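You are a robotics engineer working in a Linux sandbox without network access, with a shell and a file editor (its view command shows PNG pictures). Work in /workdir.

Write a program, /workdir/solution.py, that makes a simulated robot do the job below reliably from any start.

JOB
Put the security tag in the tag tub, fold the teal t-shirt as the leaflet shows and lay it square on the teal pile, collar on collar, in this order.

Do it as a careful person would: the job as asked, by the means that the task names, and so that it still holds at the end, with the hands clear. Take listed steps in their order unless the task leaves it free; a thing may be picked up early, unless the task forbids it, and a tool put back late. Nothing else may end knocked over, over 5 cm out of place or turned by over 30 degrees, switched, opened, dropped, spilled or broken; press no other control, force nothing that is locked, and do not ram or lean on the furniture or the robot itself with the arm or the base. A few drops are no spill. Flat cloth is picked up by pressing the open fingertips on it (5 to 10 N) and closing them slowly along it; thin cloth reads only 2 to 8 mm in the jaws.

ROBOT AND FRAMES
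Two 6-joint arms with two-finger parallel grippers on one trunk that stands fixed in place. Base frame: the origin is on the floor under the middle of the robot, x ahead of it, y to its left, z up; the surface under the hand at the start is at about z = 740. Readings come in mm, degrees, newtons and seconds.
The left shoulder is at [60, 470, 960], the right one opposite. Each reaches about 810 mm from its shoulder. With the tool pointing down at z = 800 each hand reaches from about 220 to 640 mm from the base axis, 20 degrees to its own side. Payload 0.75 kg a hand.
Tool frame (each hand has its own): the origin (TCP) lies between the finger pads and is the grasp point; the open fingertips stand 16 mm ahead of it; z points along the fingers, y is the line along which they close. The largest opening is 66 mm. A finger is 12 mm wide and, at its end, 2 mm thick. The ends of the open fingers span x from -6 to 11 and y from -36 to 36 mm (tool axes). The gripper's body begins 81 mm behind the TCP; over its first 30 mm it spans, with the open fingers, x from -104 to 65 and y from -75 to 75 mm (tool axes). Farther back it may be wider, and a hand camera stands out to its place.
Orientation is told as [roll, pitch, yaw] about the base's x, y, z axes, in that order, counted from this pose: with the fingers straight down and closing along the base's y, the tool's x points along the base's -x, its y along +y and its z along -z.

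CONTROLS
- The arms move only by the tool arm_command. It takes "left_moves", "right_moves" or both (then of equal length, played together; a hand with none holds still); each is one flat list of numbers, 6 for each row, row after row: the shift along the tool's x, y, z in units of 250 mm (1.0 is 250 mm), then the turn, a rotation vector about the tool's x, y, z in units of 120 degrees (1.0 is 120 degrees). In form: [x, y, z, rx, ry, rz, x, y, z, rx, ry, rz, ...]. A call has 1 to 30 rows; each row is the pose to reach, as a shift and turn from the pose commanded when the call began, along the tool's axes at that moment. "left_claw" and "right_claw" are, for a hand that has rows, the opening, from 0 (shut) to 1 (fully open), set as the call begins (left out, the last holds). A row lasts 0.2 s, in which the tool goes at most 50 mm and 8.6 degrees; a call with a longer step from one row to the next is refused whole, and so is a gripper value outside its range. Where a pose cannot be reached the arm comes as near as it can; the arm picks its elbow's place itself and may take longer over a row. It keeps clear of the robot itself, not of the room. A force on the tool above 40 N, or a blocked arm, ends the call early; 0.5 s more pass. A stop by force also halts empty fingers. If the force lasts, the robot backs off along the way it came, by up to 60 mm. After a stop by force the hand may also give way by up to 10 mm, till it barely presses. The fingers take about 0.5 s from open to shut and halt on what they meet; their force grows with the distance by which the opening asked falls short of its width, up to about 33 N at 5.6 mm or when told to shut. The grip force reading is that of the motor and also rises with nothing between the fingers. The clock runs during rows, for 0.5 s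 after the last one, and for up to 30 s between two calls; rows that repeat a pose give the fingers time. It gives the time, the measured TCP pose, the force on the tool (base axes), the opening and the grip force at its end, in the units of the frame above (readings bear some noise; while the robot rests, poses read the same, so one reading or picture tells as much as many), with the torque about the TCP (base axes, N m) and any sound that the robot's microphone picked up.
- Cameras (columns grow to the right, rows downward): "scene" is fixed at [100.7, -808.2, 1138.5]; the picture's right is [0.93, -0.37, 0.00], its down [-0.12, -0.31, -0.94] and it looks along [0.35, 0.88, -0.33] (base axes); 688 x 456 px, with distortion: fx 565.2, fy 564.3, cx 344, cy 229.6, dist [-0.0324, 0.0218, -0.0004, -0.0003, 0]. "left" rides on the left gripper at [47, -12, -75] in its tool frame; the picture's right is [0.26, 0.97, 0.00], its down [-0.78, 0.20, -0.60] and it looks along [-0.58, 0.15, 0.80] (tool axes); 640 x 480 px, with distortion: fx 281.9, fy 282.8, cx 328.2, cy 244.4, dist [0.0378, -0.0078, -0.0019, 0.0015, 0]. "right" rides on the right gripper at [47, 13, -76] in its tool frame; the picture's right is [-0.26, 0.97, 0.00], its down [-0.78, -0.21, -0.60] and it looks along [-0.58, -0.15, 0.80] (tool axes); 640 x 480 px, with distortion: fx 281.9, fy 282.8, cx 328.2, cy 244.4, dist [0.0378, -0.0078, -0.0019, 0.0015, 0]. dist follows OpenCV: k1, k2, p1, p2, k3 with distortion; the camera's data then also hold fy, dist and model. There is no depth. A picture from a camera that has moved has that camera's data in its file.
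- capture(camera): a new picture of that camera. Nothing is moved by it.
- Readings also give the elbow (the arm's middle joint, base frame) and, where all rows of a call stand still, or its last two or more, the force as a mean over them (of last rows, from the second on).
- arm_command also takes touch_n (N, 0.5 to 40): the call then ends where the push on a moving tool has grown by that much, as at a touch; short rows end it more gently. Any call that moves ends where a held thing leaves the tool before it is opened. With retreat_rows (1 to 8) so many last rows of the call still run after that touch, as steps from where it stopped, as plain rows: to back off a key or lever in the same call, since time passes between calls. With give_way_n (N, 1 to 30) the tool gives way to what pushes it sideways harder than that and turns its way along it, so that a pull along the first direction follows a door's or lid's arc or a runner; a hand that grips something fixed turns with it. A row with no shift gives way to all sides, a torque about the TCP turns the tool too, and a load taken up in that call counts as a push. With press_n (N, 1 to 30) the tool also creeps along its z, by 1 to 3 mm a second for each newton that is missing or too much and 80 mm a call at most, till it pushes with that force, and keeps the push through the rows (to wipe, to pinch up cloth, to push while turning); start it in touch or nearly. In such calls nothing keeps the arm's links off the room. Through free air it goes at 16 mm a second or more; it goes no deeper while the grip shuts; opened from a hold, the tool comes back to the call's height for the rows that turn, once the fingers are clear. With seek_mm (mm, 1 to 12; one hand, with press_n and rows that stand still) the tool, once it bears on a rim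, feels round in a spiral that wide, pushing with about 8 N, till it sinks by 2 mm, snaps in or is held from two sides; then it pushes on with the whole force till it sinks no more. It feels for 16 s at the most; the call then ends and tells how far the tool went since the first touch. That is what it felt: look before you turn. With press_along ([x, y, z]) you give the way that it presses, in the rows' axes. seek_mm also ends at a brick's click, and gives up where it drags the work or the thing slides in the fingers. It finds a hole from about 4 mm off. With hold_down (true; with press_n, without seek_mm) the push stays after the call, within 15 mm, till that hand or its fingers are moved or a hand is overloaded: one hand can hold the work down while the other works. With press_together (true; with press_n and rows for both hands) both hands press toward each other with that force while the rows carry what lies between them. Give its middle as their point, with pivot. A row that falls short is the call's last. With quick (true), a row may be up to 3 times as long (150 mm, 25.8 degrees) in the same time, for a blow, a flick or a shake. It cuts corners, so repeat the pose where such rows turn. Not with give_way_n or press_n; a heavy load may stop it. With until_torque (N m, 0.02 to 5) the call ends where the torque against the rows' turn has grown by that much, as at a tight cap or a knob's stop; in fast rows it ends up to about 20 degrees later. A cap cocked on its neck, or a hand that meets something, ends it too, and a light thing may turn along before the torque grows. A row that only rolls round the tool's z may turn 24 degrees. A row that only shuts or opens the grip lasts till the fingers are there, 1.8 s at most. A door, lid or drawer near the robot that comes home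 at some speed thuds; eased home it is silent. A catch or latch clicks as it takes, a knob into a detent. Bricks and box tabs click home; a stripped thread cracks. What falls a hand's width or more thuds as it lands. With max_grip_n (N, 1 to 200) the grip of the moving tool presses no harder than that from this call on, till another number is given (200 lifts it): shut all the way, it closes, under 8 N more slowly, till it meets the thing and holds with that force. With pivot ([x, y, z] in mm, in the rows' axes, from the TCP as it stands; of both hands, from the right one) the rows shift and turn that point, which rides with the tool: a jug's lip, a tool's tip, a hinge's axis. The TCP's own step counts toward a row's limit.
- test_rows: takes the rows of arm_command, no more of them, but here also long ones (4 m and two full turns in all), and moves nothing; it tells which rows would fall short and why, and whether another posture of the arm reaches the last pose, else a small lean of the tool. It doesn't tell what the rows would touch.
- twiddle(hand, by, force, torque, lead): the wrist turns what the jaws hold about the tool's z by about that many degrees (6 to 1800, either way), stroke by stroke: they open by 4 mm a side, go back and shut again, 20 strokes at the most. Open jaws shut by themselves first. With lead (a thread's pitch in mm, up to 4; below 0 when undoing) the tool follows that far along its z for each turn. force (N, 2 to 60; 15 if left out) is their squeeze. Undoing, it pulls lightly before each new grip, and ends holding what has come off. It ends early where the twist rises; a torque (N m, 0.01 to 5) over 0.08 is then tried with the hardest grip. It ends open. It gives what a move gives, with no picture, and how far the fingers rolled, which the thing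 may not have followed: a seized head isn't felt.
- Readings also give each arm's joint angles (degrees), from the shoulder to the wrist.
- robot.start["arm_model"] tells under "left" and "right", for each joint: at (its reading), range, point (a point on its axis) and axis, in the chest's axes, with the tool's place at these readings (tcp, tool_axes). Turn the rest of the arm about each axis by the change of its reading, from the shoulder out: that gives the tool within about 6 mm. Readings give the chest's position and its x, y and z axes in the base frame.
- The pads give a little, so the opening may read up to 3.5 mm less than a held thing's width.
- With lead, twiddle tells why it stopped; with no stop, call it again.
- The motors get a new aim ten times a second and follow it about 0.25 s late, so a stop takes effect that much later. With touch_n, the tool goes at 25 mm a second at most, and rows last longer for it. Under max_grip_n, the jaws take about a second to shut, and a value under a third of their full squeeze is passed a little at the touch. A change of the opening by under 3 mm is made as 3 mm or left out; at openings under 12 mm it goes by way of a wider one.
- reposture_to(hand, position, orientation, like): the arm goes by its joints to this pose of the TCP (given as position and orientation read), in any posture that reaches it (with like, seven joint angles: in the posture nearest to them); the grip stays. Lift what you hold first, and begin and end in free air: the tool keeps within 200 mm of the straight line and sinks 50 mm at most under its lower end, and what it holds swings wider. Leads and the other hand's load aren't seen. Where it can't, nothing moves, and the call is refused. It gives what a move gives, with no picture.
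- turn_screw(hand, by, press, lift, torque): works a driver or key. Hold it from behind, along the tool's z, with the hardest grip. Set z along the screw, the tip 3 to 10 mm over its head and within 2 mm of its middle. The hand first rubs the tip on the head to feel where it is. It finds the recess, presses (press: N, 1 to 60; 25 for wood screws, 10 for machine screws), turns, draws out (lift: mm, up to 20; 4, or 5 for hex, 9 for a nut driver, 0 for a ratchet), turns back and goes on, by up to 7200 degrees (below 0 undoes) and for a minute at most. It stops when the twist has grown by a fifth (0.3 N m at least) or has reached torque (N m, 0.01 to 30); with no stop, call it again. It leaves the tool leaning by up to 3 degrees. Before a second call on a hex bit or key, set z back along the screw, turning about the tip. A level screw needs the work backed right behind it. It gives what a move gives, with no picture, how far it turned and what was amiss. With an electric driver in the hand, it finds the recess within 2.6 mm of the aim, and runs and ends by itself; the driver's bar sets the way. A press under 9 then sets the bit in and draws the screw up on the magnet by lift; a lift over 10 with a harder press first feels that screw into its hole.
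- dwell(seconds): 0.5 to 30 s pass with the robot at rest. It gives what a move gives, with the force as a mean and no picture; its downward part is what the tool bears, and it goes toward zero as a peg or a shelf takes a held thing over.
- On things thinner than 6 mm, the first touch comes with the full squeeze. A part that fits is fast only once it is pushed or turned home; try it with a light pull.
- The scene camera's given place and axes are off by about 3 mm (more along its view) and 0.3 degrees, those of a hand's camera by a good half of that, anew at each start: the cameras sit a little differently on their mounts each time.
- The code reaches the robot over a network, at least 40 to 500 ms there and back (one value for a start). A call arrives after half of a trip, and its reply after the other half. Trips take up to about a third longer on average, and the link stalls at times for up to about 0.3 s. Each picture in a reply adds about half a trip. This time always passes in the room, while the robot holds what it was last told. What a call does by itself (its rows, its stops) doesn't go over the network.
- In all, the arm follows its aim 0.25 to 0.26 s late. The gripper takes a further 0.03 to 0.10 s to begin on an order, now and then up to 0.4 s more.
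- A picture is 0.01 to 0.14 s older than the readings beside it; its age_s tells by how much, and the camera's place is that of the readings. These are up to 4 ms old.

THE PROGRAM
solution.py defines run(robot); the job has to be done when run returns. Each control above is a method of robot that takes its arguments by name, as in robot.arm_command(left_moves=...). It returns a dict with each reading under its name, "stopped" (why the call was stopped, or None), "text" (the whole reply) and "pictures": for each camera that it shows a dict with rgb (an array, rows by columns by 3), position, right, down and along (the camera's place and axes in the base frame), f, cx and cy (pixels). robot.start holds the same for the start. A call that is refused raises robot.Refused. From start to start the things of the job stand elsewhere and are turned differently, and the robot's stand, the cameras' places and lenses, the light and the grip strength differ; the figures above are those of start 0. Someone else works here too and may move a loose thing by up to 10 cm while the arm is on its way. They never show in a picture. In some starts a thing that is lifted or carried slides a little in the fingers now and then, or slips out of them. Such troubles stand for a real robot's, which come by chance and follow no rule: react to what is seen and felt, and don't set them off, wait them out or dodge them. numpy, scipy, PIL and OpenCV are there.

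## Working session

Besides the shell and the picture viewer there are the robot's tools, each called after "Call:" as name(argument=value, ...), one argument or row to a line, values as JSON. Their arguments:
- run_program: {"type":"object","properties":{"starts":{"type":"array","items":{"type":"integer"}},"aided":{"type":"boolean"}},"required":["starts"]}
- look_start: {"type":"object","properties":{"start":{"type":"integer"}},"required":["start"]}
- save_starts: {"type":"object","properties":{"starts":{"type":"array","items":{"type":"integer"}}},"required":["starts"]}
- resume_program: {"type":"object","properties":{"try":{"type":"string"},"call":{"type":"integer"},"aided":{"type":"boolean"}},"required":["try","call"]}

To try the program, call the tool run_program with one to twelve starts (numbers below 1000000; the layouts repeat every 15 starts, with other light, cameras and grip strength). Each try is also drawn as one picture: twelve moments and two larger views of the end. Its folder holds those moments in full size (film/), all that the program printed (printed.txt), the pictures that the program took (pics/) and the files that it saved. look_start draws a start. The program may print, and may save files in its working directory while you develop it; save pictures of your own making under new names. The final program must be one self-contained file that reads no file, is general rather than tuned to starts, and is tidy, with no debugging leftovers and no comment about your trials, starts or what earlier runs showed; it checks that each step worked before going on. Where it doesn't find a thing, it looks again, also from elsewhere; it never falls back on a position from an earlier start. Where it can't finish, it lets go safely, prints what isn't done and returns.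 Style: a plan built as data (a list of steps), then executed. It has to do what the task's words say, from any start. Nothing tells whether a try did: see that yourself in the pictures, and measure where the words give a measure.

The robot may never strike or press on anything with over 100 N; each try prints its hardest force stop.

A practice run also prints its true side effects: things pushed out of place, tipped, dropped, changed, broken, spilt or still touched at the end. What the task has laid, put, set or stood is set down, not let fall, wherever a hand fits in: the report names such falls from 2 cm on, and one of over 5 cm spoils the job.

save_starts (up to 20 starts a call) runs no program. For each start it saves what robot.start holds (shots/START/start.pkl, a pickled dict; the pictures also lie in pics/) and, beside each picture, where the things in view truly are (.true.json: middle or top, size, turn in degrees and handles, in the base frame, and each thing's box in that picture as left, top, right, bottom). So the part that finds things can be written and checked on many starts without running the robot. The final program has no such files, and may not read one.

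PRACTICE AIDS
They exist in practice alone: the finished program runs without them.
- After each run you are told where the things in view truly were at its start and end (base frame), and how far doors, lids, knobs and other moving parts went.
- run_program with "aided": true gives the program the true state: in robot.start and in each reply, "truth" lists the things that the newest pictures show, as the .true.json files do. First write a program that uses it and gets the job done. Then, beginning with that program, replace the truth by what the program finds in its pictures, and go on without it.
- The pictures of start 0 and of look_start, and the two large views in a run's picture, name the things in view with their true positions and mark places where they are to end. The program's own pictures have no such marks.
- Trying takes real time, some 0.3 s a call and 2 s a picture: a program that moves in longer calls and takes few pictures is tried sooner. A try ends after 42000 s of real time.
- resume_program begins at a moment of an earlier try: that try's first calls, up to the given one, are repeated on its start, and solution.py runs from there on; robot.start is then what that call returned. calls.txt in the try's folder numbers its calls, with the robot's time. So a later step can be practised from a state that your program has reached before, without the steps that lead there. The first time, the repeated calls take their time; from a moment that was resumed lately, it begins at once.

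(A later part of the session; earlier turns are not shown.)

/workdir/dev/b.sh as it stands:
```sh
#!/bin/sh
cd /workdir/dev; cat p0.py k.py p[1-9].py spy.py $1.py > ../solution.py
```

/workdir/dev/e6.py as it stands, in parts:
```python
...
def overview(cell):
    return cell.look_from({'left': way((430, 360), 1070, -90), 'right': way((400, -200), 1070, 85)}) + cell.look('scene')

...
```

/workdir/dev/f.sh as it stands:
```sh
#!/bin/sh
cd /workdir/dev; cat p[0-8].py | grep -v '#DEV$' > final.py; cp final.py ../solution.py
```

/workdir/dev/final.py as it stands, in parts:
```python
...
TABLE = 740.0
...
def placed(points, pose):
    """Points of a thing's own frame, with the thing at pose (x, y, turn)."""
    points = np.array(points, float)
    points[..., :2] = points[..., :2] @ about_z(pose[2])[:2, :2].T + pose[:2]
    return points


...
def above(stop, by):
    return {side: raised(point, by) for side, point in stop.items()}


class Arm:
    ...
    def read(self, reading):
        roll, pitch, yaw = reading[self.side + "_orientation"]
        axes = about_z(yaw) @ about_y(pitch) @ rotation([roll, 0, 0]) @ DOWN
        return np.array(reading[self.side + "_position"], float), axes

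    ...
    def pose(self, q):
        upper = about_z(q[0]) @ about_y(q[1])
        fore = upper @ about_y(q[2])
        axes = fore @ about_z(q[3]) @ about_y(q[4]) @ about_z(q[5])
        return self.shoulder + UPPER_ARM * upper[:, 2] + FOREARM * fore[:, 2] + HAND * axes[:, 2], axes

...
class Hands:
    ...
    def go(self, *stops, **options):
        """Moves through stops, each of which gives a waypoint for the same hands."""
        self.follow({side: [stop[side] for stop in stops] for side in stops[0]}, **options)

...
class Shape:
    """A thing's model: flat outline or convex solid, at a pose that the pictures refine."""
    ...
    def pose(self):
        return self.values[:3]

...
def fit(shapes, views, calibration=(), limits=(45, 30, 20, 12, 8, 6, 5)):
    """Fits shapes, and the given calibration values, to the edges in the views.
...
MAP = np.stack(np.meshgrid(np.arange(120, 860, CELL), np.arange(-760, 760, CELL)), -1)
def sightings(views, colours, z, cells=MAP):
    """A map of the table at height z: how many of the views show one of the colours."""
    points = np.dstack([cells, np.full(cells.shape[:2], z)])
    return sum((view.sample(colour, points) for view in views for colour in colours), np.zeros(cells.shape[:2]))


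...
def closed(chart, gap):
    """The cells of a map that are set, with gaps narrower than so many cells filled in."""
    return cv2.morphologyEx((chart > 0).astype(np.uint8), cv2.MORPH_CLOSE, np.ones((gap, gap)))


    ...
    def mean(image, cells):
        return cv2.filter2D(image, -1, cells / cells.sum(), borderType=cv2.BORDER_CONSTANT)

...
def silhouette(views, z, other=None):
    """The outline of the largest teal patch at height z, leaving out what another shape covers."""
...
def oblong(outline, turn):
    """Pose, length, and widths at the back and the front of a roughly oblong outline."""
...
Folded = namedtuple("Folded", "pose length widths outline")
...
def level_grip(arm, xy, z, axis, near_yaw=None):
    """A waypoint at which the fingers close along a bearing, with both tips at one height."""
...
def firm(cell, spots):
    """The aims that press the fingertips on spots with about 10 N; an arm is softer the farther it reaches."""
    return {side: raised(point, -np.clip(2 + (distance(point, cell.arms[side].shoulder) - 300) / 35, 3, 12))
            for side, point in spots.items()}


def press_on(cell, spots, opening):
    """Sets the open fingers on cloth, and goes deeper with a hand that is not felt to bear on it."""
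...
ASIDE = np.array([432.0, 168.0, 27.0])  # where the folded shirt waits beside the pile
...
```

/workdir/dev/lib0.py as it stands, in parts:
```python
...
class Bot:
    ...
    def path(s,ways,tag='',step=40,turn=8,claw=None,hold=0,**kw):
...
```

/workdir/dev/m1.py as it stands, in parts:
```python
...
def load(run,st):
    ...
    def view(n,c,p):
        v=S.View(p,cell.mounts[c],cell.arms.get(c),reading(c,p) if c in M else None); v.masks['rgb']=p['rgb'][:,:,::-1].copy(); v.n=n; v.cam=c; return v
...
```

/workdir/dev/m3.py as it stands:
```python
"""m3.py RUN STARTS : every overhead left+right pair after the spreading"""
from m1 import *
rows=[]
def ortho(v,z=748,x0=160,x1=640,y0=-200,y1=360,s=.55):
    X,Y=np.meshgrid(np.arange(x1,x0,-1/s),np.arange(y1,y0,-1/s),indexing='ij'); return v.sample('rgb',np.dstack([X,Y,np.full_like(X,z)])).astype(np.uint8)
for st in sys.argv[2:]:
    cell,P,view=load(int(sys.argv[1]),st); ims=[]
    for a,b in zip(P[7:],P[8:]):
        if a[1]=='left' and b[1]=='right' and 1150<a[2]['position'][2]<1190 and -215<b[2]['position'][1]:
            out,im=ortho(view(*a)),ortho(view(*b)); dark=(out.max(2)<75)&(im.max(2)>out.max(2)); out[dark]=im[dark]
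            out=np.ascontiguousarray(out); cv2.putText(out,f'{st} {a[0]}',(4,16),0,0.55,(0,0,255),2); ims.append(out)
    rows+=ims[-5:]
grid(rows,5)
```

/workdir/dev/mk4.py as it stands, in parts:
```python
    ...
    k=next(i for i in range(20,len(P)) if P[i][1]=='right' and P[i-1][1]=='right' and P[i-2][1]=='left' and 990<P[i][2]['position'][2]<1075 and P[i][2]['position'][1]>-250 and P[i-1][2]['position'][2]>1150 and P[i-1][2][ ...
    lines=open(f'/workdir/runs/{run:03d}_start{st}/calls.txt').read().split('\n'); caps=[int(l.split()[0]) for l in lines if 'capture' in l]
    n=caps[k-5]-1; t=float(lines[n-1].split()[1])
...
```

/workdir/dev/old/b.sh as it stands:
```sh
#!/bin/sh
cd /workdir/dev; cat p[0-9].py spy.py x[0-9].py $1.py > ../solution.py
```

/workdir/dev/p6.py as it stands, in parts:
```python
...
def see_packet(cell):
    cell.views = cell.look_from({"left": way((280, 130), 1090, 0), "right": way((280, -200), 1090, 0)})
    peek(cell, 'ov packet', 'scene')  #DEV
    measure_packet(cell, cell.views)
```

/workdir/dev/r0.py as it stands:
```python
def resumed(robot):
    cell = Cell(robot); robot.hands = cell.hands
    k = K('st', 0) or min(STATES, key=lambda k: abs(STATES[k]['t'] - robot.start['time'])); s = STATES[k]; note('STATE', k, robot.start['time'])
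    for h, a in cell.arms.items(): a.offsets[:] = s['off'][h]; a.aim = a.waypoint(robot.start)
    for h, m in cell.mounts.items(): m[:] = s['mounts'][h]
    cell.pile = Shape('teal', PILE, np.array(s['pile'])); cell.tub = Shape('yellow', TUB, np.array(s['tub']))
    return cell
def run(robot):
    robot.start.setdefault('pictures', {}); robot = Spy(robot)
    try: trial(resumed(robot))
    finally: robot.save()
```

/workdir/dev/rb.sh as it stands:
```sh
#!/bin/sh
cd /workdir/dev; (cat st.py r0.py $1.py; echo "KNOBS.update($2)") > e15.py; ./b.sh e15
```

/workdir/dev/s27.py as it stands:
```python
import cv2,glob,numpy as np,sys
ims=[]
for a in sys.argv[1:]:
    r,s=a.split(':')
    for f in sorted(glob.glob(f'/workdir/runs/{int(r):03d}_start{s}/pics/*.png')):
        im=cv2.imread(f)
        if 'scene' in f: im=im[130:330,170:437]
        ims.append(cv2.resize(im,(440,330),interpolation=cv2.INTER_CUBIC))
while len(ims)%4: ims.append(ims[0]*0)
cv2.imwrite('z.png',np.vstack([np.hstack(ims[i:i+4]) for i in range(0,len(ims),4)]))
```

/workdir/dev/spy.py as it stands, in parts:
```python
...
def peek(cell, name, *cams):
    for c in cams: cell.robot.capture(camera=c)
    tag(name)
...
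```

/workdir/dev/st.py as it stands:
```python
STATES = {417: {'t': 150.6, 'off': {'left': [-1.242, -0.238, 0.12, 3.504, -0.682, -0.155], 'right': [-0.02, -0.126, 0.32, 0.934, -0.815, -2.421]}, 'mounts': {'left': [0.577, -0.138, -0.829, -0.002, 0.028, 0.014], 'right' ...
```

Call:
run_program(
  starts=[602,610,613,608,611,614,612,600,601,603,604,605],
)

```text
start 602: the program ran to its end; ended at 356 s after 155 calls; force stops 0; side effects: none; picture: runs/071_start602/film.png
truly, at the start (base frame, mm): security tag middle [474.0, 412.0, 751.0], turned 11.0 degrees; tag tub top [327.0, -330.0, 744.0], turned -95.0 degrees; teal t-shirt middle [499.0, 60.0, 744.0], its own corners (two of the hem, then the upper outer ends) [[304.0, 239.0, 746.0], [592.0, 73.0, 747.0], [595.0, -205.0, 742.0], [559.0, 297.0, 741.0]], the middle of its top edge [664.0, 52.0, 742.0], 75% lying open; tag tub middle [327.0, -330.0, 760.0], turned -95.0 degrees; folded teal t-shirt middle [515.0, -421.0, 792.0], turned -88.0 degrees; folded teal t-shirt middle [522.0, -413.0, 771.0], turned -87.0 degrees
truly, at the end (base frame, mm): security tag middle [323.0, -332.0, 755.0], turned 41.0 degrees; tag tub top [327.0, -330.0, 744.0], turned -95.0 degrees; teal t-shirt middle [512.0, -425.0, 817.0], its own corners (two of the hem, then the upper outer ends) [[586.0, -414.0, 817.0], [586.0, -469.0, 814.0], [563.0, -493.0, 816.0], [527.0, -448.0, 831.0]], the middle of its top edge [622.0, -412.0, 804.0], 27% lying open; folded teal t-shirt middle [521.0, -424.0, 792.0], turned -92.0 degrees; folded teal t-shirt middle [527.0, -422.0, 771.0], turned -90.0 degrees; folded teal t-shirt middle [523.0, -423.0, 750.0], turned -91.0 degrees; tag tub middle [327.0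, -330.0, 760.0], turned -95.0 degrees
Done.

start 610: the program ran to its end; ended at 310 s after 159 calls; force stops 0; side effects: none; picture: runs/071_start610/film.png
truly, at the start (base frame, mm): security tag middle [419.0, 319.0, 751.0], turned -7.0 degrees; tag tub top [305.0, -334.0, 744.0], turned -117.0 degrees; teal t-shirt middle [434.0, -29.0, 744.0], its own corners (two of the hem, then the upper outer ends) [[224.0, 129.0, 746.0], [526.0, -6.0, 747.0], [557.0, -283.0, 743.0], [470.0, 212.0, 741.0]], the middle of its top edge [600.0, -20.0, 742.0], 75% lying open; tag tub middle [305.0, -334.0, 760.0], turned -117.0 degrees; folding leaflet middle [748.0, -9.0, 873.0], turned -91.0 degrees; folded teal t-shirt middle [526.0, -467.0, 792.0], turned -96.0 degrees
truly, at the end (base frame, mm): security tag middle [303.0, -333.0, 755.0], turned 18.0 degrees; tag tub top [306.0, -333.0, 744.0], turned -117.0 degrees; teal t-shirt middle [512.0, -467.0, 816.0], its own corners (two of the hem, then the upper outer ends) [[583.0, -451.0, 812.0], [573.0, -518.0, 810.0], [576.0, -499.0, 816.0], [545.0, -515.0, 820.0]], the middle of its top edge [629.0, -471.0, 805.0], 29% lying open; folded teal t-shirt middle [517.0, -465.0, 792.0], turned -100.0 degrees; folded teal t-shirt middle [522.0, -474.0, 771.0], turned -99.0 degrees; folded teal t-shirt middle [520.0, -475.0, 750.0], turned -100.0 degrees
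Done.

start 613: the program ran to its end; ended at 374 s after 158 calls; force stops 0; side effects: none; picture: runs/071_start613/film.png
truly, at the start (base frame, mm): security tag middle [369.0, 287.0, 751.0], turned -70.0 degrees; teal t-shirt middle [419.0, 25.0, 744.0], its own corners (two of the hem, then the upper outer ends) [[209.0, 185.0, 746.0], [510.0, 47.0, 747.0], [539.0, -230.0, 743.0], [457.0, 266.0, 741.0]], the middle of its top edge [584.0, 33.0, 742.0], 76% lying open; folded teal t-shirt middle [460.0, -386.0, 792.0], turned -95.0 degrees; folded teal t-shirt middle [465.0, -384.0, 771.0], turned -94.0 degrees; folded teal t-shirt middle [459.0, -392.0, 750.0], turned -97.0 degrees; tag tub middle [227.0, -449.0, 760.0], turned -94.0 degrees; folding leaflet middle [766.0, 50.0, 873.0], turned -94.0 degrees
truly, at the end (base frame, mm): security tag middle [219.0, -454.0, 755.0], turned 46.0 degrees; teal t-shirt middle [474.0, -394.0, 814.0], its own corners (two of the hem, then the upper outer ends) [[539.0, -381.0, 812.0], [510.0, -443.0, 816.0], [521.0, -483.0, 807.0], [547.0, -425.0, 818.0]], the middle of its top edge [591.0, -407.0, 791.0], 30% lying open; folded teal t-shirt middle [472.0, -391.0, 792.0], turned -99.0 degrees; folded teal t-shirt middle [477.0, -397.0, 771.0], turned -97.0 degrees; folded teal t-shirt middle [475.0, -398.0, 750.0], turned -98.0 degrees; tag tub middle [228.0, -450.0, 760.0], turned -94.0 degrees
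Done.

start 608: the program ran to its end; ended at 313 s after 147 calls; force stops 0; side effects: none; picture: runs/071_start608/film.png
truly, at the start (base frame, mm): security tag middle [323.0, 376.0, 751.0], turned -35.0 degrees; tag tub top [300.0, -336.0, 744.0], turned -99.0 degrees; teal t-shirt middle [462.0, 107.0, 744.0], its own corners (two of the hem, then the upper outer ends) [[244.0, 255.0, 745.0], [553.0, 133.0, 747.0], [597.0, -141.0, 743.0], [487.0, 349.0, 741.0]], the middle of its top edge [627.0, 123.0, 742.0], 75% lying open; tag tub middle [300.0, -336.0, 760.0], turned -99.0 degrees; folded teal t-shirt middle [545.0, -309.0, 792.0], turned -88.0 degrees; folded teal t-shirt middle [553.0, -302.0, 771.0], turned -87.0 degrees; folded teal t-shirt middle [546.0, -310.0, 750.0], turned -90.0 degrees
truly, at the end (base frame, mm): security tag middle [297.0, -341.0, 755.0], turned 36.0 degrees; tag tub top [300.0, -336.0, 744.0], turned -99.0 degrees; teal t-shirt middle [533.0, -317.0, 815.0], its own corners (two of the hem, then the upper outer ends) [[598.0, -286.0, 811.0], [599.0, -366.0, 810.0], [552.0, -373.0, 812.0], [587.0, -348.0, 828.0]], the middle of its top edge [651.0, -325.0, 799.0], 29% lying open; folded teal t-shirt middle [534.0, -312.0, 792.0], turned -92.0 degrees; tag tub middle [300.0, -336.0, 760.0], turned -99.0 degrees; folded teal t-shirt middle [539.0, -314.0, 771.0], turned -91.0 degrees; folded teal t-shirt middle [537.0, -315.0, 750.0], turned -92.0 degrees
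Done.

start 611: the program ran to its end; ended at 271 s after 155 calls; force stops 0; side effects: none; picture: runs/071_start611/film.png
truly, at the start (base frame, mm): security tag middle [233.0, 430.0, 751.0], turned 63.0 degrees; tag tub top [236.0, -293.0, 744.0], turned -90.0 degrees; teal t-shirt middle [433.0, 118.0, 744.0], its own corners (two of the hem, then the upper outer ends) [[203.0, 247.0, 744.0], [521.0, 152.0, 747.0], [585.0, -119.0, 743.0], [439.0, 362.0, 741.0]], the middle of its top edge [596.0, 147.0, 742.0], 75% lying open; tag tub middle [236.0, -293.0, 760.0], turned -90.0 degrees; folded teal t-shirt middle [433.0, -312.0, 792.0], turned -90.0 degrees; folded teal t-shirt middle [441.0, -307.0, 771.0], turned -89.0 degrees; folded teal t-shirt middle [433.0, -315.0, 750.0], turned -92.0 degrees
truly, at the end (base frame, mm): security tag middle [236.0, -289.0, 755.0], turned -130.0 degrees; tag tub top [236.0, -293.0, 744.0], turned -90.0 degrees; teal t-shirt middle [427.0, -319.0, 816.0], its own corners (two of the hem, then the upper outer ends) [[474.0, -318.0, 811.0], [488.0, -370.0, 815.0], [488.0, -389.0, 816.0], [460.0, -282.0, 811.0]], the middle of its top edge [546.0, -316.0, 804.0], 31% lying open; folded teal t-shirt middle [439.0, -319.0, 792.0], turned -93.0 degrees; folded teal t-shirt middle [444.0, -317.0, 771.0], turned -92.0 degrees; folded teal t-shirt middle [439.0, -319.0, 750.0], turned -93.0 degrees; tag tub middle [236.0, -293.0, 760.0], turned -90.0 degrees
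Done.

start 614: the program ran to its end; ended at 287 s after 160 calls; force stops 0; side effects: none; picture: runs/071_start614/film.png
truly, at the start (base frame, mm): security tag middle [354.0, 405.0, 751.0], turned -120.0 degrees; tag tub top [256.0, -289.0, 744.0], turned -67.0 degrees; teal t-shirt middle [443.0, 178.0, 744.0], its own corners (two of the hem, then the upper outer ends) [[223.0, 324.0, 746.0], [533.0, 205.0, 747.0], [580.0, -69.0, 743.0], [465.0, 421.0, 741.0]], the middle of its top edge [608.0, 196.0, 742.0], 75% lying open; tag tub middle [256.0, -289.0, 760.0], turned -67.0 degrees; folded teal t-shirt middle [476.0, -328.0, 792.0], turned -97.0 degrees; folded teal t-shirt middle [482.0, -329.0, 771.0], turned -96.0 degrees; folded teal t-shirt middle [475.0, -337.0, 750.0], turned -99.0 degrees
truly, at the end (base frame, mm): security tag middle [246.0, -288.0, 755.0], turned -27.0 degrees; tag tub top [256.0, -289.0, 744.0], turned -67.0 degrees; teal t-shirt middle [468.0, -334.0, 815.0], its own corners (two of the hem, then the upper outer ends) [[532.0, -322.0, 816.0], [526.0, -383.0, 811.0], [520.0, -399.0, 812.0], [540.0, -355.0, 807.0]], the middle of its top edge [583.0, -363.0, 799.0], 31% lying open; folded teal t-shirt middle [470.0, -331.0, 792.0], turned -101.0 degrees; folded teal t-shirt middle [475.0, -335.0, 771.0], turned -99.0 degrees; folded teal t-shirt middle [472.0, -336.0, 750.0], turned -100.0 degrees; tag tub middle [256.0, -289.0, 760.0], turned -67.0 degrees; folding leaflet middle [742.0, 158.0, 873.0], turned -97.0 degrees
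Done.

start 612: the program ran to its end; ended at 310 s after 167 calls; force stops 0; side effects: none; picture: runs/071_start612/film.png
truly, at the start (base frame, mm): security tag middle [410.0, 323.0, 751.0], turned 26.0 degrees; tag tub top [264.0, -344.0, 744.0], turned -95.0 degrees; teal t-shirt middle [431.0, 1.0, 744.0], its own corners (two of the hem, then the upper outer ends) [[221.0, 162.0, 745.0], [522.0, 23.0, 747.0], [551.0, -254.0, 743.0], [469.0, 242.0, 741.0]], the middle of its top edge [596.0, 8.0, 742.0], 75% lying open; tag tub middle [264.0, -344.0, 760.0], turned -95.0 degrees; folded teal t-shirt middle [482.0, -482.0, 792.0], turned -73.0 degrees
truly, at the end (base frame, mm): security tag middle [261.0, -348.0, 755.0], turned 41.0 degrees; tag tub top [264.0, -344.0, 744.0], turned -95.0 degrees; teal t-shirt middle [454.0, -491.0, 815.0], its own corners (two of the hem, then the upper outer ends) [[510.0, -455.0, 814.0], [545.0, -525.0, 806.0], [539.0, -563.0, 812.0], [469.0, -510.0, 809.0]], the middle of its top edge [569.0, -444.0, 804.0], 31% lying open; folded teal t-shirt middle [465.0, -490.0, 792.0], turned -74.0 degrees; folded teal t-shirt middle [470.0, -486.0, 771.0], turned -74.0 degrees; folded teal t-shirt middle [469.0, -485.0, 750.0], turned -77.0 degrees
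Done.

start 600: the program ran to its end; ended at 222 s after 117 calls; force stops 0; side effects: none; picture: runs/071_start600/film.png
truly, at the start (base frame, mm): security tag middle [411.0, 321.0, 751.0], turned -129.0 degrees; tag tub top [371.0, -288.0, 744.0], turned -61.0 degrees; teal t-shirt middle [501.0, 142.0, 744.0], its own corners (two of the hem, then the upper outer ends) [[294.0, 305.0, 745.0], [593.0, 162.0, 747.0], [618.0, -115.0, 743.0], [543.0, 382.0, 741.0]], the middle of its top edge [666.0, 147.0, 742.0], 75% lying open; tag tub middle [371.0, -288.0, 760.0], turned -61.0 degrees
truly, at the end (base frame, mm): security tag middle [375.0, -286.0, 755.0], turned 163.0 degrees; tag tub top [371.0, -288.0, 744.0], turned -61.0 degrees; teal t-shirt middle [390.0, 176.0, 752.0], its own corners (two of the hem, then the upper outer ends) [[242.0, 313.0, 735.0], [443.0, 256.0, 753.0], [481.0, 125.0, 741.0], [397.0, 149.0, 754.0]], the middle of its top edge [510.0, 214.0, 742.0], 37% lying open; tag tub middle [371.0, -288.0, 760.0], turned -61.0 degrees; folded teal t-shirt middle [610.0, -310.0, 792.0], turned -62.0 degrees
draw the folded shirt aside: the folded shirt has not the right size
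draw the folded shirt aside: the folded shirt has not the right size
Not done: draw the folded shirt aside; slide the pile within reach of both hands; lay the shirt on the pile; pat it square.

start 601: the program ran to its end; ended at 280 s after 156 calls; force stops 0; side effects: none; picture: runs/071_start601/film.png
truly, at the start (base frame, mm): security tag middle [270.0, 297.0, 751.0], turned 86.0 degrees; tag tub top [343.0, -331.0, 744.0], turned -99.0 degrees; teal t-shirt middle [430.0, 76.0, 744.0], its own corners (two of the hem, then the upper outer ends) [[225.0, 241.0, 746.0], [522.0, 95.0, 747.0], [544.0, -182.0, 743.0], [474.0, 316.0, 741.0]], the middle of its top edge [596.0, 79.0, 742.0], 75% lying open; tag tub middle [343.0, -331.0, 760.0], turned -99.0 degrees
truly, at the end (base frame, mm): security tag middle [344.0, -328.0, 755.0], turned -144.0 degrees; tag tub top [342.0, -331.0, 744.0], turned -99.0 degrees; teal t-shirt middle [561.0, -364.0, 817.0], its own corners (two of the hem, then the upper outer ends) [[620.0, -314.0, 819.0], [632.0, -368.0, 813.0], [638.0, -412.0, 814.0], [585.0, -398.0, 832.0]], the middle of its top edge [668.0, -327.0, 804.0], 28% lying open; folded teal t-shirt middle [570.0, -361.0, 792.0], turned -77.0 degrees; tag tub middle [342.0, -331.0, 760.0], turned -99.0 degrees; folded teal t-shirt middle [574.0, -355.0, 771.0], turned -75.0 degrees; folded teal t-shirt middle [570.0, -355.0, 750.0], turned -76.0 degrees
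Done.

start 603: the program ran to its end; ended at 296 s after 167 calls; force stops 0; side effects: none; picture: runs/071_start603/film.png
truly, at the start (base frame, mm): security tag middle [327.0, 425.0, 751.0], turned 36.0 degrees; tag tub top [269.0, -329.0, 744.0], turned -92.0 degrees; teal t-shirt middle [442.0, 114.0, 744.0], its own corners (two of the hem, then the upper outer ends) [[229.0, 269.0, 746.0], [533.0, 138.0, 747.0], [569.0, -137.0, 743.0], [474.0, 356.0, 741.0]], the middle of its top edge [607.0, 126.0, 742.0], 75% lying open; tag tub middle [269.0, -329.0, 760.0], turned -92.0 degrees; folded teal t-shirt middle [500.0, -337.0, 792.0], turned -68.0 degrees
truly, at the end (base frame, mm): security tag middle [263.0, -332.0, 755.0], turned 42.0 degrees; tag tub top [269.0, -329.0, 744.0], turned -92.0 degrees; teal t-shirt middle [497.0, -332.0, 814.0], its own corners (two of the hem, then the upper outer ends) [[556.0, -292.0, 812.0], [580.0, -364.0, 814.0], [562.0, -398.0, 811.0], [574.0, -303.0, 803.0]], the middle of its top edge [615.0, -306.0, 804.0], 30% lying open; folded teal t-shirt middle [501.0, -331.0, 792.0], turned -71.0 degrees; folded teal t-shirt middle [504.0, -328.0, 771.0], turned -69.0 degrees; folded teal t-shirt middle [500.0, -329.0, 750.0], turned -70.0 degrees; tag tub middle [269.0, -329.0, 760.0], turned -92.0 degrees
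Done.

start 604: the program ran to its end; ended at 312 s after 159 calls; force stops 0; side effects: none; picture: runs/071_start604/film.png
truly, at the start (base frame, mm): security tag middle [333.0, 396.0, 751.0], turned -28.0 degrees; tag tub top [350.0, -366.0, 744.0], turned -90.0 degrees; teal t-shirt middle [464.0, 99.0, 744.0], its own corners (two of the hem, then the upper outer ends) [[240.0, 238.0, 746.0], [554.0, 129.0, 747.0], [609.0, -143.0, 743.0], [479.0, 343.0, 741.0]], the middle of its top edge [628.0, 122.0, 742.0], 75% lying open; tag tub middle [350.0, -366.0, 760.0], turned -90.0 degrees
truly, at the end (base frame, mm): security tag middle [347.0, -366.0, 755.0], turned 44.0 degrees; tag tub top [350.0, -366.0, 744.0], turned -90.0 degrees; teal t-shirt middle [552.0, -355.0, 815.0], its own corners (two of the hem, then the upper outer ends) [[602.0, -309.0, 810.0], [628.0, -408.0, 813.0], [604.0, -382.0, 813.0], [601.0, -376.0, 827.0]], the middle of its top edge [667.0, -320.0, 803.0], 30% lying open; folded teal t-shirt middle [557.0, -356.0, 792.0], turned -75.0 degrees; tag tub middle [350.0, -366.0, 760.0], turned -90.0 degrees; folded teal t-shirt middle [561.0, -350.0, 771.0], turned -74.0 degrees; folded teal t-shirt middle [558.0, -351.0, 750.0], turned -75.0 degrees
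Done.

start 605: the program ran to its end; ended at 276 s after 151 calls; force stops 0; side effects: none; picture: runs/071_start605/film.png
truly, at the start (base frame, mm): security tag middle [388.0, 349.0, 751.0], turned -172.0 degrees; tag tub top [242.0, -412.0, 744.0], turned -84.0 degrees; teal t-shirt middle [414.0, 80.0, 744.0], its own corners (two of the hem, then the upper outer ends) [[212.0, 250.0, 746.0], [506.0, 97.0, 747.0], [522.0, -181.0, 743.0], [463.0, 318.0, 741.0]], the middle of its top edge [579.0, 79.0, 742.0], 75% lying open; folded teal t-shirt middle [447.0, -402.0, 792.0], turned -76.0 degrees; folded teal t-shirt middle [452.0, -393.0, 771.0], turned -75.0 degrees; tag tub middle [242.0, -412.0, 760.0], turned -84.0 degrees; folded teal t-shirt middle [449.0, -399.0, 750.0], turned -77.0 degrees
truly, at the end (base frame, mm): security tag middle [236.0, -414.0, 755.0], turned 142.0 degrees; tag tub top [243.0, -412.0, 744.0], turned -84.0 degrees; teal t-shirt middle [454.0, -402.0, 817.0], its own corners (two of the hem, then the upper outer ends) [[518.0, -374.0, 810.0], [532.0, -447.0, 808.0], [545.0, -450.0, 805.0], [446.0, -412.0, 812.0]], the middle of its top edge [564.0, -368.0, 805.0], 28% lying open; folded teal t-shirt middle [459.0, -402.0, 792.0], turned -79.0 degrees; folded teal t-shirt middle [464.0, -394.0, 771.0], turned -78.0 degrees; folded teal t-shirt middle [460.0, -396.0, 750.0], turned -79.0 degrees; tag tub middle [243.0, -412.0, 760.0], turned -84.0 degrees
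Done.
```

```bash
cd /workdir/dev; python3 m2.py 71 602 610 613 608 611 614 612 601 603 604 605; cp z.png z1.png; python3 m3.py 71 600 613 614; tail -22 ../runs/071_start600/calls.txt | tr '\n' ';'
```

```text
602 pats 0 LxW [226. 198.] W back/front [177. 194.] turn -0.2 most out f/b/l/r [-5.  2.  5.  4.]
610 pats 0 LxW [226. 199.] W back/front [175. 195.] turn -2.0 most out f/b/l/r [-3. -0.  2.  8.]
613 pats 1 LxW [238. 195.] W back/front [175. 190.] turn 1.5 most out f/b/l/r [7. 2. 4. 1.]
608 pats 0 LxW [230. 195.] W back/front [175. 191.] turn -1.5 most out f/b/l/r [-1.  2.  1.  6.]
611 pats 0 LxW [229. 199.] W back/front [193. 195.] turn -0.3 most out f/b/l/r [-5.  6.  6.  4.]
614 pats 1 LxW [233. 202.] W back/front [178. 199.] turn -0.9 most out f/b/l/r [1. 2. 5. 8.]
612 pats 1 LxW [239. 197.] W back/front [185. 191.] turn -0.9 most out f/b/l/r [7. 3. 6. 1.]
601 pats 0 LxW [230. 189.] W back/front [170. 185.] turn -1.1 most out f/b/l/r [-3.  4. -0.  1.]
603 pats 1 LxW [234. 197.] W back/front [185. 191.] turn 0.9 most out f/b/l/r [2. 3. 5. 3.]
604 pats 1 LxW [241. 202.] W back/front [186. 194.] turn 0.7 most out f/b/l/r [9. 3. 6. 8.]
605 pats 0 LxW [239. 195.] W back/front [171. 192.] turn -1.1 most out f/b/l/r [7. 3. 4. 2.]
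96 193.1 s capture;97 195.2 s arm_command;98 195.4 s capture;99 195.7 s capture;100 197.8 s arm_command;101 198.0 s capture;102 198.3 s capture;103 203.3 s arm_command;104 204.8 s arm_command;105 206.3 s arm_command;106 207.2 s arm_command;107 212.5 s arm_command;108 214.4 s arm_command;109 217.1 s arm_command;110 217.2 s capture;111 217.5 s capture;112 218.7 s arm_command;113 220.0 s arm_command;114 220.2 s capture;115 220.4 s capture;116 221.5 s arm_command;117 222.4 s arm_command;
```

View /workdir/dev/z.png

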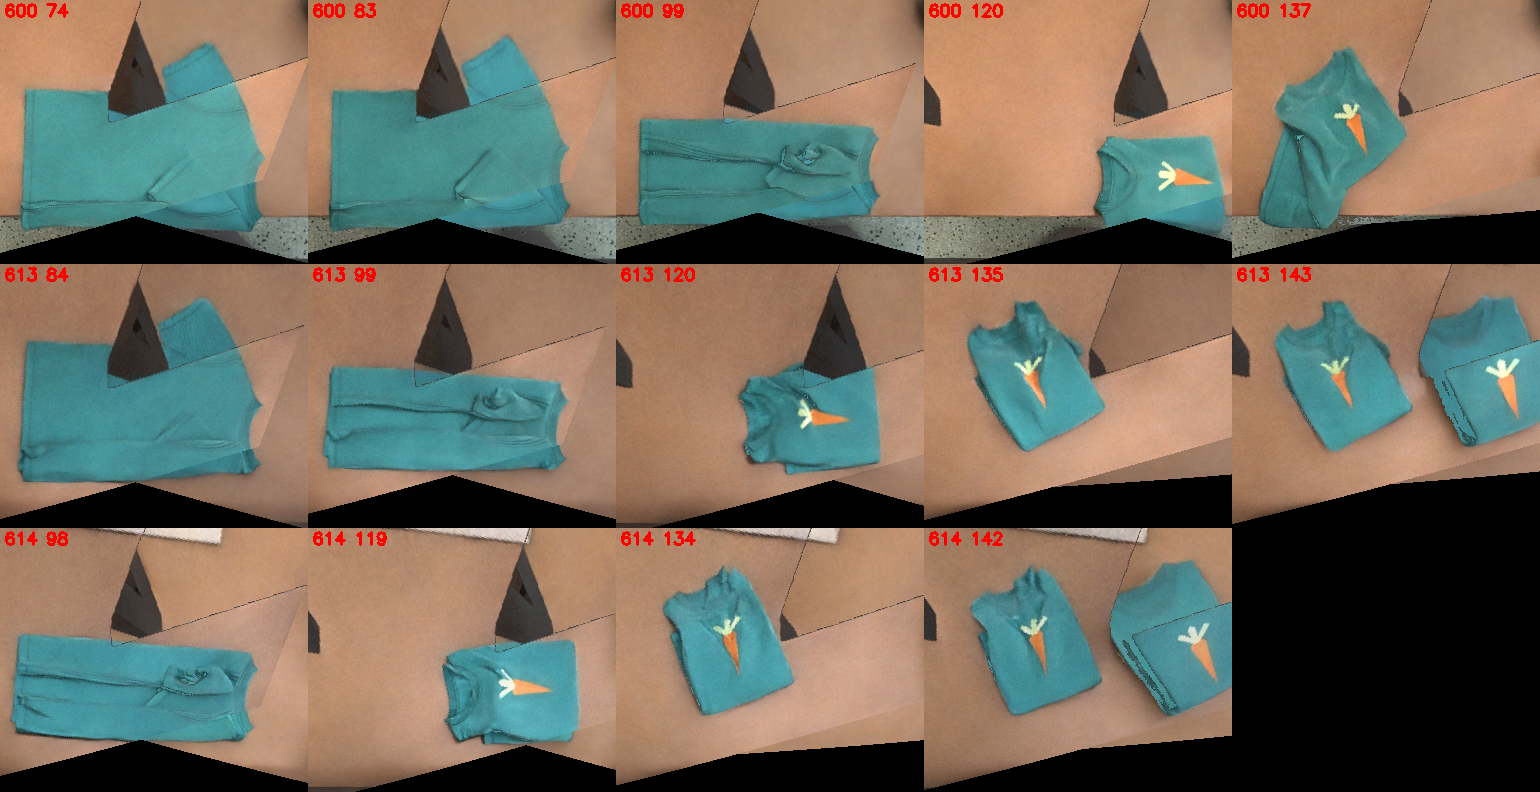

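View /workdir/dev/z1.png

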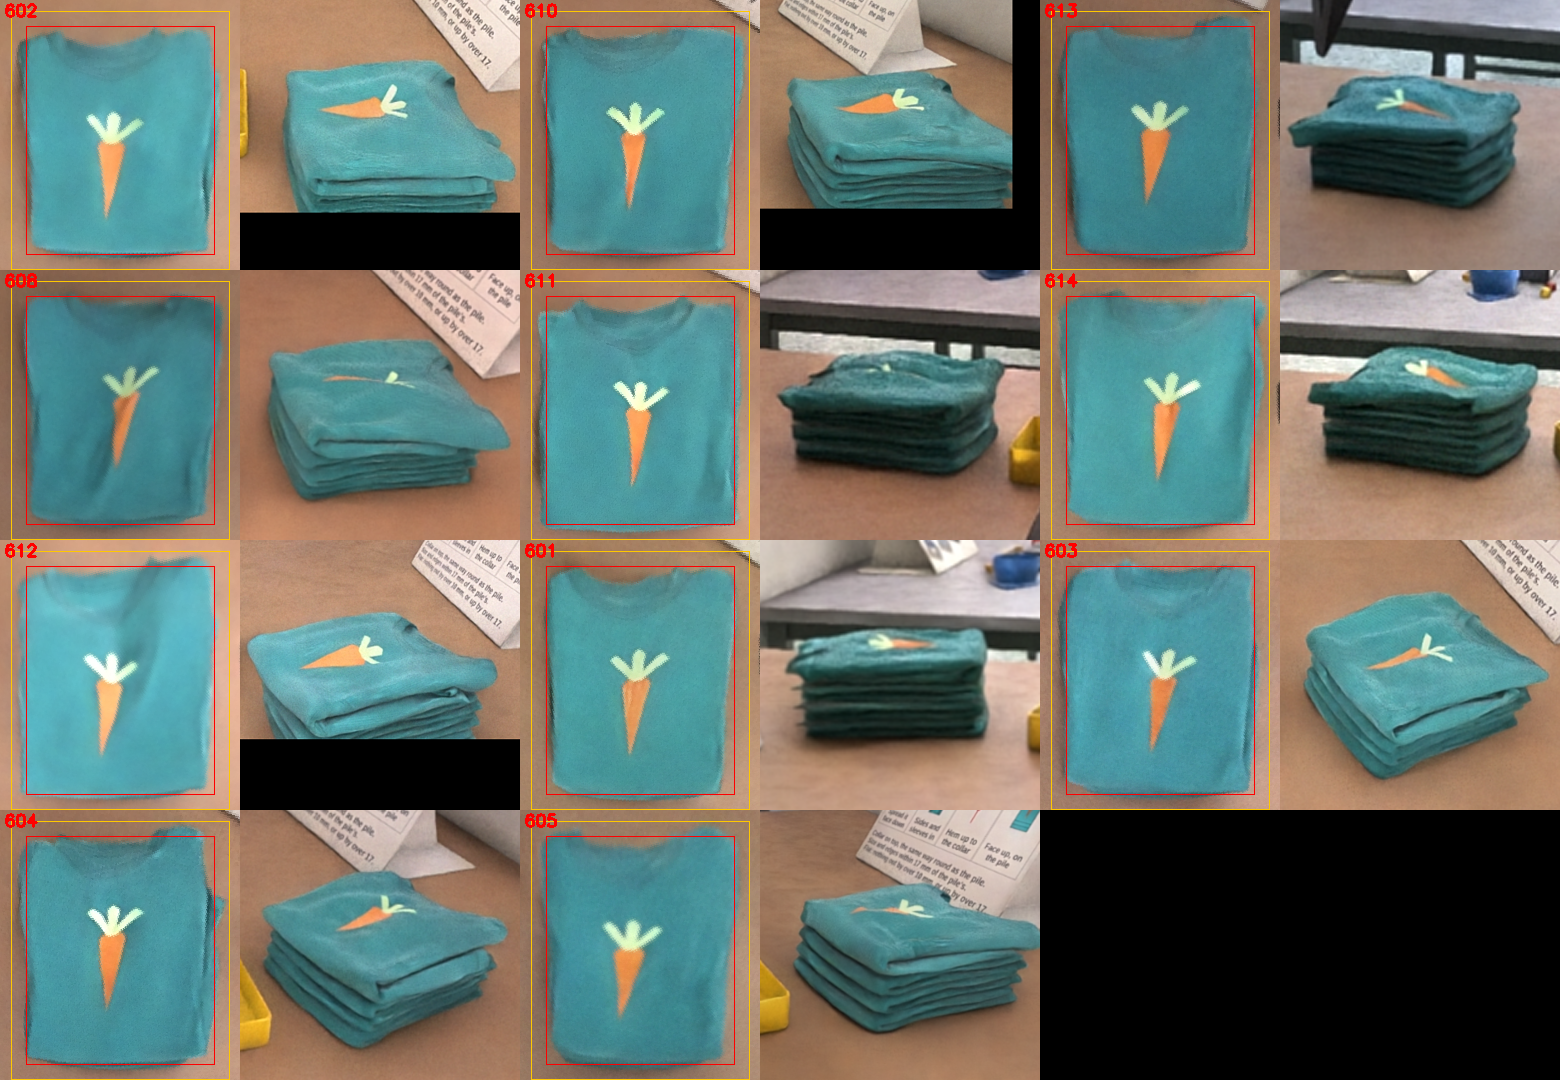

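```bash
cd /workdir/dev; cat > m6.py <<'E'
from m1 import *
from multiprocessing import Pool
def one(a):
    run,st=a.split(':'); cell,P,view=load(int(run),st)
    top=S.closed(S.sightings(cell.overview[3:],['table'],740),3); rows=[(y+760)//4 for y in range(-100,300,20)]
    edge=np.median([S.MAP[r,top[r].argmax(),0] for r in rows])
    pairs=[(a_,b) for a_,b in zip(P[7:],P[8:]) if a_[1]=='left' and b[1]=='right' and 1150<a_[2]['position'][2]<1190 and -240<b[2]['position'][1]]
    txt=f'L{int(st)%15:2d} {a} edge {edge:.0f}'
    for q in pairs:
        V=[view(*x) for x in q]
        try: o=S.silhouette(V,748,cell.pile); p,L,W=S.oblong(o,-90)
        except Exception: continue
        if L>380 and W.mean()>225:
            s=S.Shape('teal',S.OPEN_SIDE,S.SPREAD,False); S.fit([s],V); txt+=f' half {S.placed((100,0),s.pose)[0]:.0f}/{S.placed((-335,0),s.pose)[0]:.0f}'
        elif L>380: txt+=f' strip {p[0]:.0f} {p[2]:.0f} near {o[:,0].min():.0f}'
        elif p[1]<60: txt+=f' packet {p[0]:.0f} near {o[:,0].min():.0f}'
    return txt
if __name__=='__main__':
    for t in sorted(Pool(4).map(one,sys.argv[1:])): print(t)
E
python3 m6.py $(ls -d ../runs/06[12]_* ../runs/071_* | sed -e 's/.*runs\/0//' -e 's/_start/:/')
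cat > mk5.py <<'E'
"""mk5.py RUN:START:CALL ... : states of final-build tries at given calls"""
from m1 import *
D={}
for a in sys.argv[1:]:
    run,st,n=map(int,a.split(':')); cell,P,view=load(run,st)
    t=float(open(f'/workdir/runs/{run:03d}_start{st}/calls.txt').read().split('\n')[n-1].split()[1])
    D[st]=dict(t=t,off={h:a.offsets.round(3).tolist() for h,a in cell.arms.items()},mounts={h:m.round(3).tolist() for h,m in cell.mounts.items()},pile=cell.pile.pose.round(1).tolist(),tub=cell.tub.pose.round(1).tolist())
open('st.py','w').write('STATES = '+repr(D)+'\n')
E
sed -n 86,102p ../runs/071_start600/calls.txt | tr '\n' ';'
```

```text
L 0 61:300 edge 252 half 314/333 half 315/332 strip 339 -93 near 244 packet 506 near 366
L 0 62:405 edge 252 half 305/321 half 301/321 strip 338 -94 near 250 packet 318 near 224 packet 501 near 360
L 0 71:600 edge 248 half 305/315 half 321/311 strip 329 -90 near 232 packet 310 near 216
L 1 62:406 edge 204 half 317/338 strip 351 -95 near 258 packet 356 near 264 packet 463 near 322
L 1 71:601 edge 204 half 323/350 half 323/350 strip 351 -93 near 260 packet 457 near 318
L 2 61:302 edge 252 half 340/347 half 340/347 strip 353 -92 near 260 packet 349 near 248 packet 446 near 308
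L 2 62:407 edge 248 half 306/338 half 323/334 strip 347 -93 near 256 packet 337 near 242 packet 452 near 316
L 2 71:602 edge 248 half 323/341 half 324/340 strip 349 -93 near 258 packet 337 near 234 packet 447 near 306
L 3 61:303 edge 212 half 328/347 half 327/347 strip 354 -96 near 250 packet 329 near 228 packet 431 near 292
L 3 62:408 edge 214 strip 341 -92 near 258 packet 319 near 230 packet 431 near 290
L 3 71:603 edge 206 half 304/334 half 295/335 strip 341 -95 near 250 packet 326 near 226 packet 425 near 286
L 4 61:304 edge 200 half 330/340 half 332/340 strip 355 -94 near 260 packet 330 near 228 packet 446 near 304
L 4 62:409 edge 200 half 318/337 half 318/338 strip 342 -93 near 248 packet 320 near 228 packet 439 near 298
L 4 71:604 edge 198 half 306/342 half 306/341 strip 345 -94 near 254 packet 324 near 224 packet 444 near 304
L 5 61:305 edge 190 half 296/347 half 323/342 strip 351 -94 near 258 packet 349 near 254 packet 408 near 282
L 5 71:605 edge 190 half 330/341 half 331/340 strip 356 -92 near 266 packet 347 near 254 packet 411 near 284
L 6 62:411 edge 204 half 311/341 half 321/340 strip 347 -93 near 252 packet 337 near 240 packet 442 near 302
L 7 61:307 edge 248 half 316/346 half 316/346 strip 346 -95 near 252 packet 528 near 380
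L 8 61:308 edge 204 half 284/353 half 310/337 strip 353 -94 near 268 strip 348 -93 near 264 strip 347 -93 near 262 packet 347 near 254 packet 477 near 336
L 8 62:413 edge 204 half 321/326 half 321/326 strip 338 -91 near 244 packet 339 near 246 packet 478 near 336
L 8 71:608 edge 204 half 315/327 half 315/327 strip 336 -92 near 248 packet 327 near 232 packet 480 near 338
L 9 61:309 edge 194 strip 337 -92 near 246 packet 338 near 244 packet 420 near 292
L 9 62:414 edge 214 half 326/335 half 326/335 strip 341 -94 near 248 packet 335 near 230 packet 409 near 280
L10 61:310 edge 212 strip 334 -93 near 240 packet 328 near 224 packet 452 near 312
L10 62:415 edge 208 strip 338 -88 near 248 packet 324 near 232 packet 443 near 302
L10 71:610 edge 208 half 325/331 half 325/331 strip 342 -91 near 252 packet 355 near 260 packet 447 near 308
L11 61:311 edge 172 half 320/345 half 319/344 strip 355 -96 near 260 packet 352 near 252 packet 426 near 280
L11 62:416 edge 172 half 339/348 half 340/348 strip 356 -91 near 266 packet 363 near 274 packet 426 near 294
L11 71:611 edge 176 half 329/338 half 329/338 strip 357 -94 near 262 packet 363 near 264 packet 416 near 284
L12 62:417 edge 222 strip 343 -95 near 244 packet 422 near 296
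L12 71:612 edge 222 half 312/338 strip 351 -93 near 258 packet 355 near 256 packet 446 near 320
L13 61:313 edge 218 half 313/329 half 313/329 strip 344 -94 near 248 packet 338 near 238 packet 442 near 298
L13 71:613 edge 218 half 309/339 half 319/337 strip 355 -92 near 266 packet 357 near 260 packet 449 near 310
L14 61:314 edge 168 half 307/336 half 304/337 strip 345 -95 near 260 packet 333 near 236 packet 438 near 300
L14 62:419 edge 168 half 318/344 half 318/344 strip 352 -96 near 254 packet 332 near 224 packet 439 near 300
L14 71:614 edge 164 strip 345 -93 near 254 packet 342 near 250 packet 439 near 300
86 170.8 s arm_command;87 173.7 s arm_command;88 173.9 s capture;89 177.7 s arm_command;90 180.0 s arm_command;91 181.6 s arm_command;92 184.7 s arm_command;93 186.7 s arm_command;94 192.7 s arm_command;95 192.8 s capture;96 193.1 s capture;97 195.2 s arm_command;98 195.4 s capture;99 195.7 s capture;100 197.8 s arm_command;101 198.0 s capture;102 198.3 s capture;
```

```bash
cd /workdir/dev; python3 mk5.py 71:600:94; cat > r20.py <<'E'
def trial(cell):
    cell.folded = Folded(np.array([350, 0, -90.]), 229, 0, None)
    see_packet(cell)
    start, goal, z, axis, opening = cell.folded.pose, ASIDE, TABLE + 8, 107, 24
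    near = np.clip(start[0] - 270, 30, 50)
    spots = {"left": (48, near - 95), "right": (-88, near)}
    def stop(share, yaws):
        pose = start + share * (goal - start)
        return {side: level_grip(cell.arms[side], placed(spot, pose), z, pose[2] + axis, yaws.get(side)) for side, spot in spots.items()}
    yaws = {side: point[3] for side, point in stop(0.5, {"left": 30}).items()}
    first, *path = [stop(share, yaws) for share in np.linspace(0, 1, 7)]
    cell.hands.go(above(first, 150))
    press_on(cell, first, opening); peek(cell, 'x', 'scene', 'left')
    for spots in path[:3]:
        cell.hands.go(firm(cell, spots), step=16); peek(cell, 'x', 'scene', 'left')
E
./rb.sh r20 "st=600"
```

```text
(no output)
```

Call:
resume_program(
  try="071_start600",
  call=94,
  aided=true,
)

```text
start 600: the program ran to its end; ended at 208 s after 18 calls; force stops 0; side effects: wj tee is still touched; picture: runs/072_start600/film.png
truly, at the start (base frame, mm): security tag middle [411.0, 321.0, 751.0], turned -129.0 degrees; tag tub top [371.0, -288.0, 744.0], turned -61.0 degrees; teal t-shirt middle [501.0, 142.0, 744.0], its own corners (two of the hem, then the upper outer ends) [[294.0, 305.0, 745.0], [593.0, 162.0, 747.0], [618.0, -115.0, 743.0], [543.0, 382.0, 741.0]], the middle of its top edge [666.0, 147.0, 742.0], 75% lying open; tag tub middle [371.0, -288.0, 760.0], turned -61.0 degrees
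truly, at the end (base frame, mm): security tag middle [375.0, -286.0, 755.0], turned 163.0 degrees; teal t-shirt middle [332.0, 42.0, 746.0], its own corners (two of the hem, then the upper outer ends) [[252.0, 108.0, 637.0], [344.0, 136.0, 753.0], [429.0, 36.0, 741.0], [346.0, 19.0, 754.0]], the middle of its top edge [412.0, 127.0, 745.0], 29% lying open; tag tub middle [371.0, -288.0, 760.0], turned -61.0 degrees; folded teal t-shirt middle [612.0, -307.0, 771.0], turned -61.0 degrees; folded teal t-shirt middle [611.0, -316.0, 750.0], turned -64.0 degrees; folded teal t-shirt middle [610.0, -310.0, 792.0], turned -62.0 degrees; folding leaflet middle [851.0, 96.0, 873.0], turned -87.0 degrees
```

```bash
cd /workdir/dev; ./f.sh; grep -vE 'capture|####' ../runs/072*/notes.txt | cut -c1-200; sed -i "s/if 'scene' in f: im=im\[130:330,170:437\]/if 'scene' in f: im=near(f,im)/; 1a def near(f,im):\n    import json; p=json.load(open(f[:-4]+'.json')); c=np.array([p['right'],p['down'],p['along']])@(np.array([320,30,770])-p['position']); u,v,r=p['cx']+p['f']*c[0]/c[2],p['cy']+p['f']*c[1]/c[2],190*p['f']/c[2]; return cv2.getRectSubPix(im,(int(2*r),int(1.5*r)),(u,v))" s27.py; python3 s27.py 72:600
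```

```text
STATE 600 192.7
  1 t=193.6 w=1 l n=1 at=[ 279.3  128.8 1092.2    0.     0.    -0.1] miss=[ 0.7  1.2 -2.2] F=[ 3.2 -4.7  4.9] g=65.8 gf=0.0 
  1 t=193.6 w=1 r n=1 at=[ 277.7 -201.3 1091.5   -0.1   -0.1   -0.2] miss=[ 2.3  1.2 -1.5] F=[-4.9 -7.  -6.8] g=66.1 gf=0.0 
    SHIRT [[258.0, -67.0, 584.0], [261.0, 22.0, 756.0], [370.0, -39.0, 741.0], [308.0, -86.0, 754.0]] neck [317.0, 37.0, 746.0] top 786.0 open 0.26
   packet [310.5 -67.7  85.5] 219.29135854195636 [171.3 145.1] 960.0
  5 t=198.0 w=10 l n=14 at=[371.  -24.4 894.6 102.5   1.4  -1.9] miss=[-2.4  0.4  3.4] F=[-3.7  7.3  2.3] g=65.8 gf=0.1 
  5 t=198.0 w=10 r n=14 at=[ 261.4 -154.6  900.2  102.3    0.4   -0.2] miss=[ 1.9  2.3 -2.2] F=[1.  1.6 3.5] g=66.1 gf=0.0 
  6 t=199.5 w=11 l n=4 at=[369.  -25.  766.  102.7  -0.    0.6] miss=[-0.4  1.   2. ] F=[ 0.  -0.2  2.8] g=24.1 gf=0.1 
  6 t=199.5 w=11 r n=4 at=[ 261.4 -154.   771.8  102.5    0.3   -0.2] miss=[ 1.9  1.8 -3.8] F=[1.5 1.2 2.9] g=23.8 gf=0.0 
  7 t=201.0 w=31 l n=4 at=[367.9 -25.2 744.5 102.6   0.2  -0.1] miss=[ 0.7  1.1 -6.6] F=[-8.6 12.7 11. ] g=24.1 gf=0.3 
  7 t=201.0 w=31 r n=4 at=[ 261.4 -153.4  742.3  102.5    0.1   -0.3] miss=[1.8 1.1 1.6] F=[-2.6 -5.2  7. ] g=23.8 gf=0.1 
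    SHIRT [[256.0, -71.0, 585.0], [261.0, 21.0, 758.0], [370.0, -40.0, 740.0], [308.0, -86.0, 753.0]] neck [317.0, 36.0, 746.0] top 786.0 open 0.26
 10 t=203.0 w=70 l n=4 at=[390.6  -4.4 744.7  92.1   0.   -0.9] miss=[ 4.8  8.9 -6.4] F=[  7.3 -16.    3.1] g=24.1 gf=0.4 
 10 t=203.0 w=70 r n=4 at=[ 271.6 -103.4  742.4   92.9    0.3   -0.2] miss=[-1.7 -0.4  0.1] F=[-3.  -7.8  4.4] g=23.8 gf=0.2 
    SHIRT [[250.0, -27.0, 593.0], [282.0, 51.0, 753.0], [389.0, -19.0, 741.0], [318.0, -61.0, 753.0]] neck [344.0, 62.0, 746.0] top 786.0 open 0.26
 13 t=205.0 w=106 l n=4 at=[413.6  21.9 744.5  82.2   0.1  -1.3] miss=[ 6.7 10.3 -6. ] F=[  7.7 -12.8   3.1] g=24.1 gf=0.4 
 13 t=205.0 w=106 r n=4 at=[280.9 -53.4 741.5  83.    0.4  -0.1] miss=[-2.6  0.4 -0.4] F=[ -3.5 -10.3   6.3] g=23.8 gf=0.1 
    SHIRT [[251.0, 36.0, 613.0], [312.0, 93.0, 753.0], [410.0, 8.0, 741.0], [331.0, -23.0, 753.0]] neck [378.0, 95.0, 745.0] top 789.0 open 0.27
 16 t=207.1 w=137 l n=4 at=[435.9  48.8 744.7  72.4  -0.1  -1.2] miss=[ 7.3 10.7 -6.1] F=[  6.3 -10.1   3.5] g=24.1 gf=0.1 
 16 t=207.1 w=137 r n=4 at=[292.2  -0.5 741.2  72.9   0.4  -0.4] miss=[-3.5 -0.  -1.5] F=[ -5.2 -12.2   7.3] g=23.8 gf=0.2 
    SHIRT [[252.0, 108.0, 637.0], [344.0, 136.0, 753.0], [429.0, 36.0, 741.0], [346.0, 19.0, 754.0]] neck [412.0, 127.0, 745.0] top 790.0 open 0.29
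```

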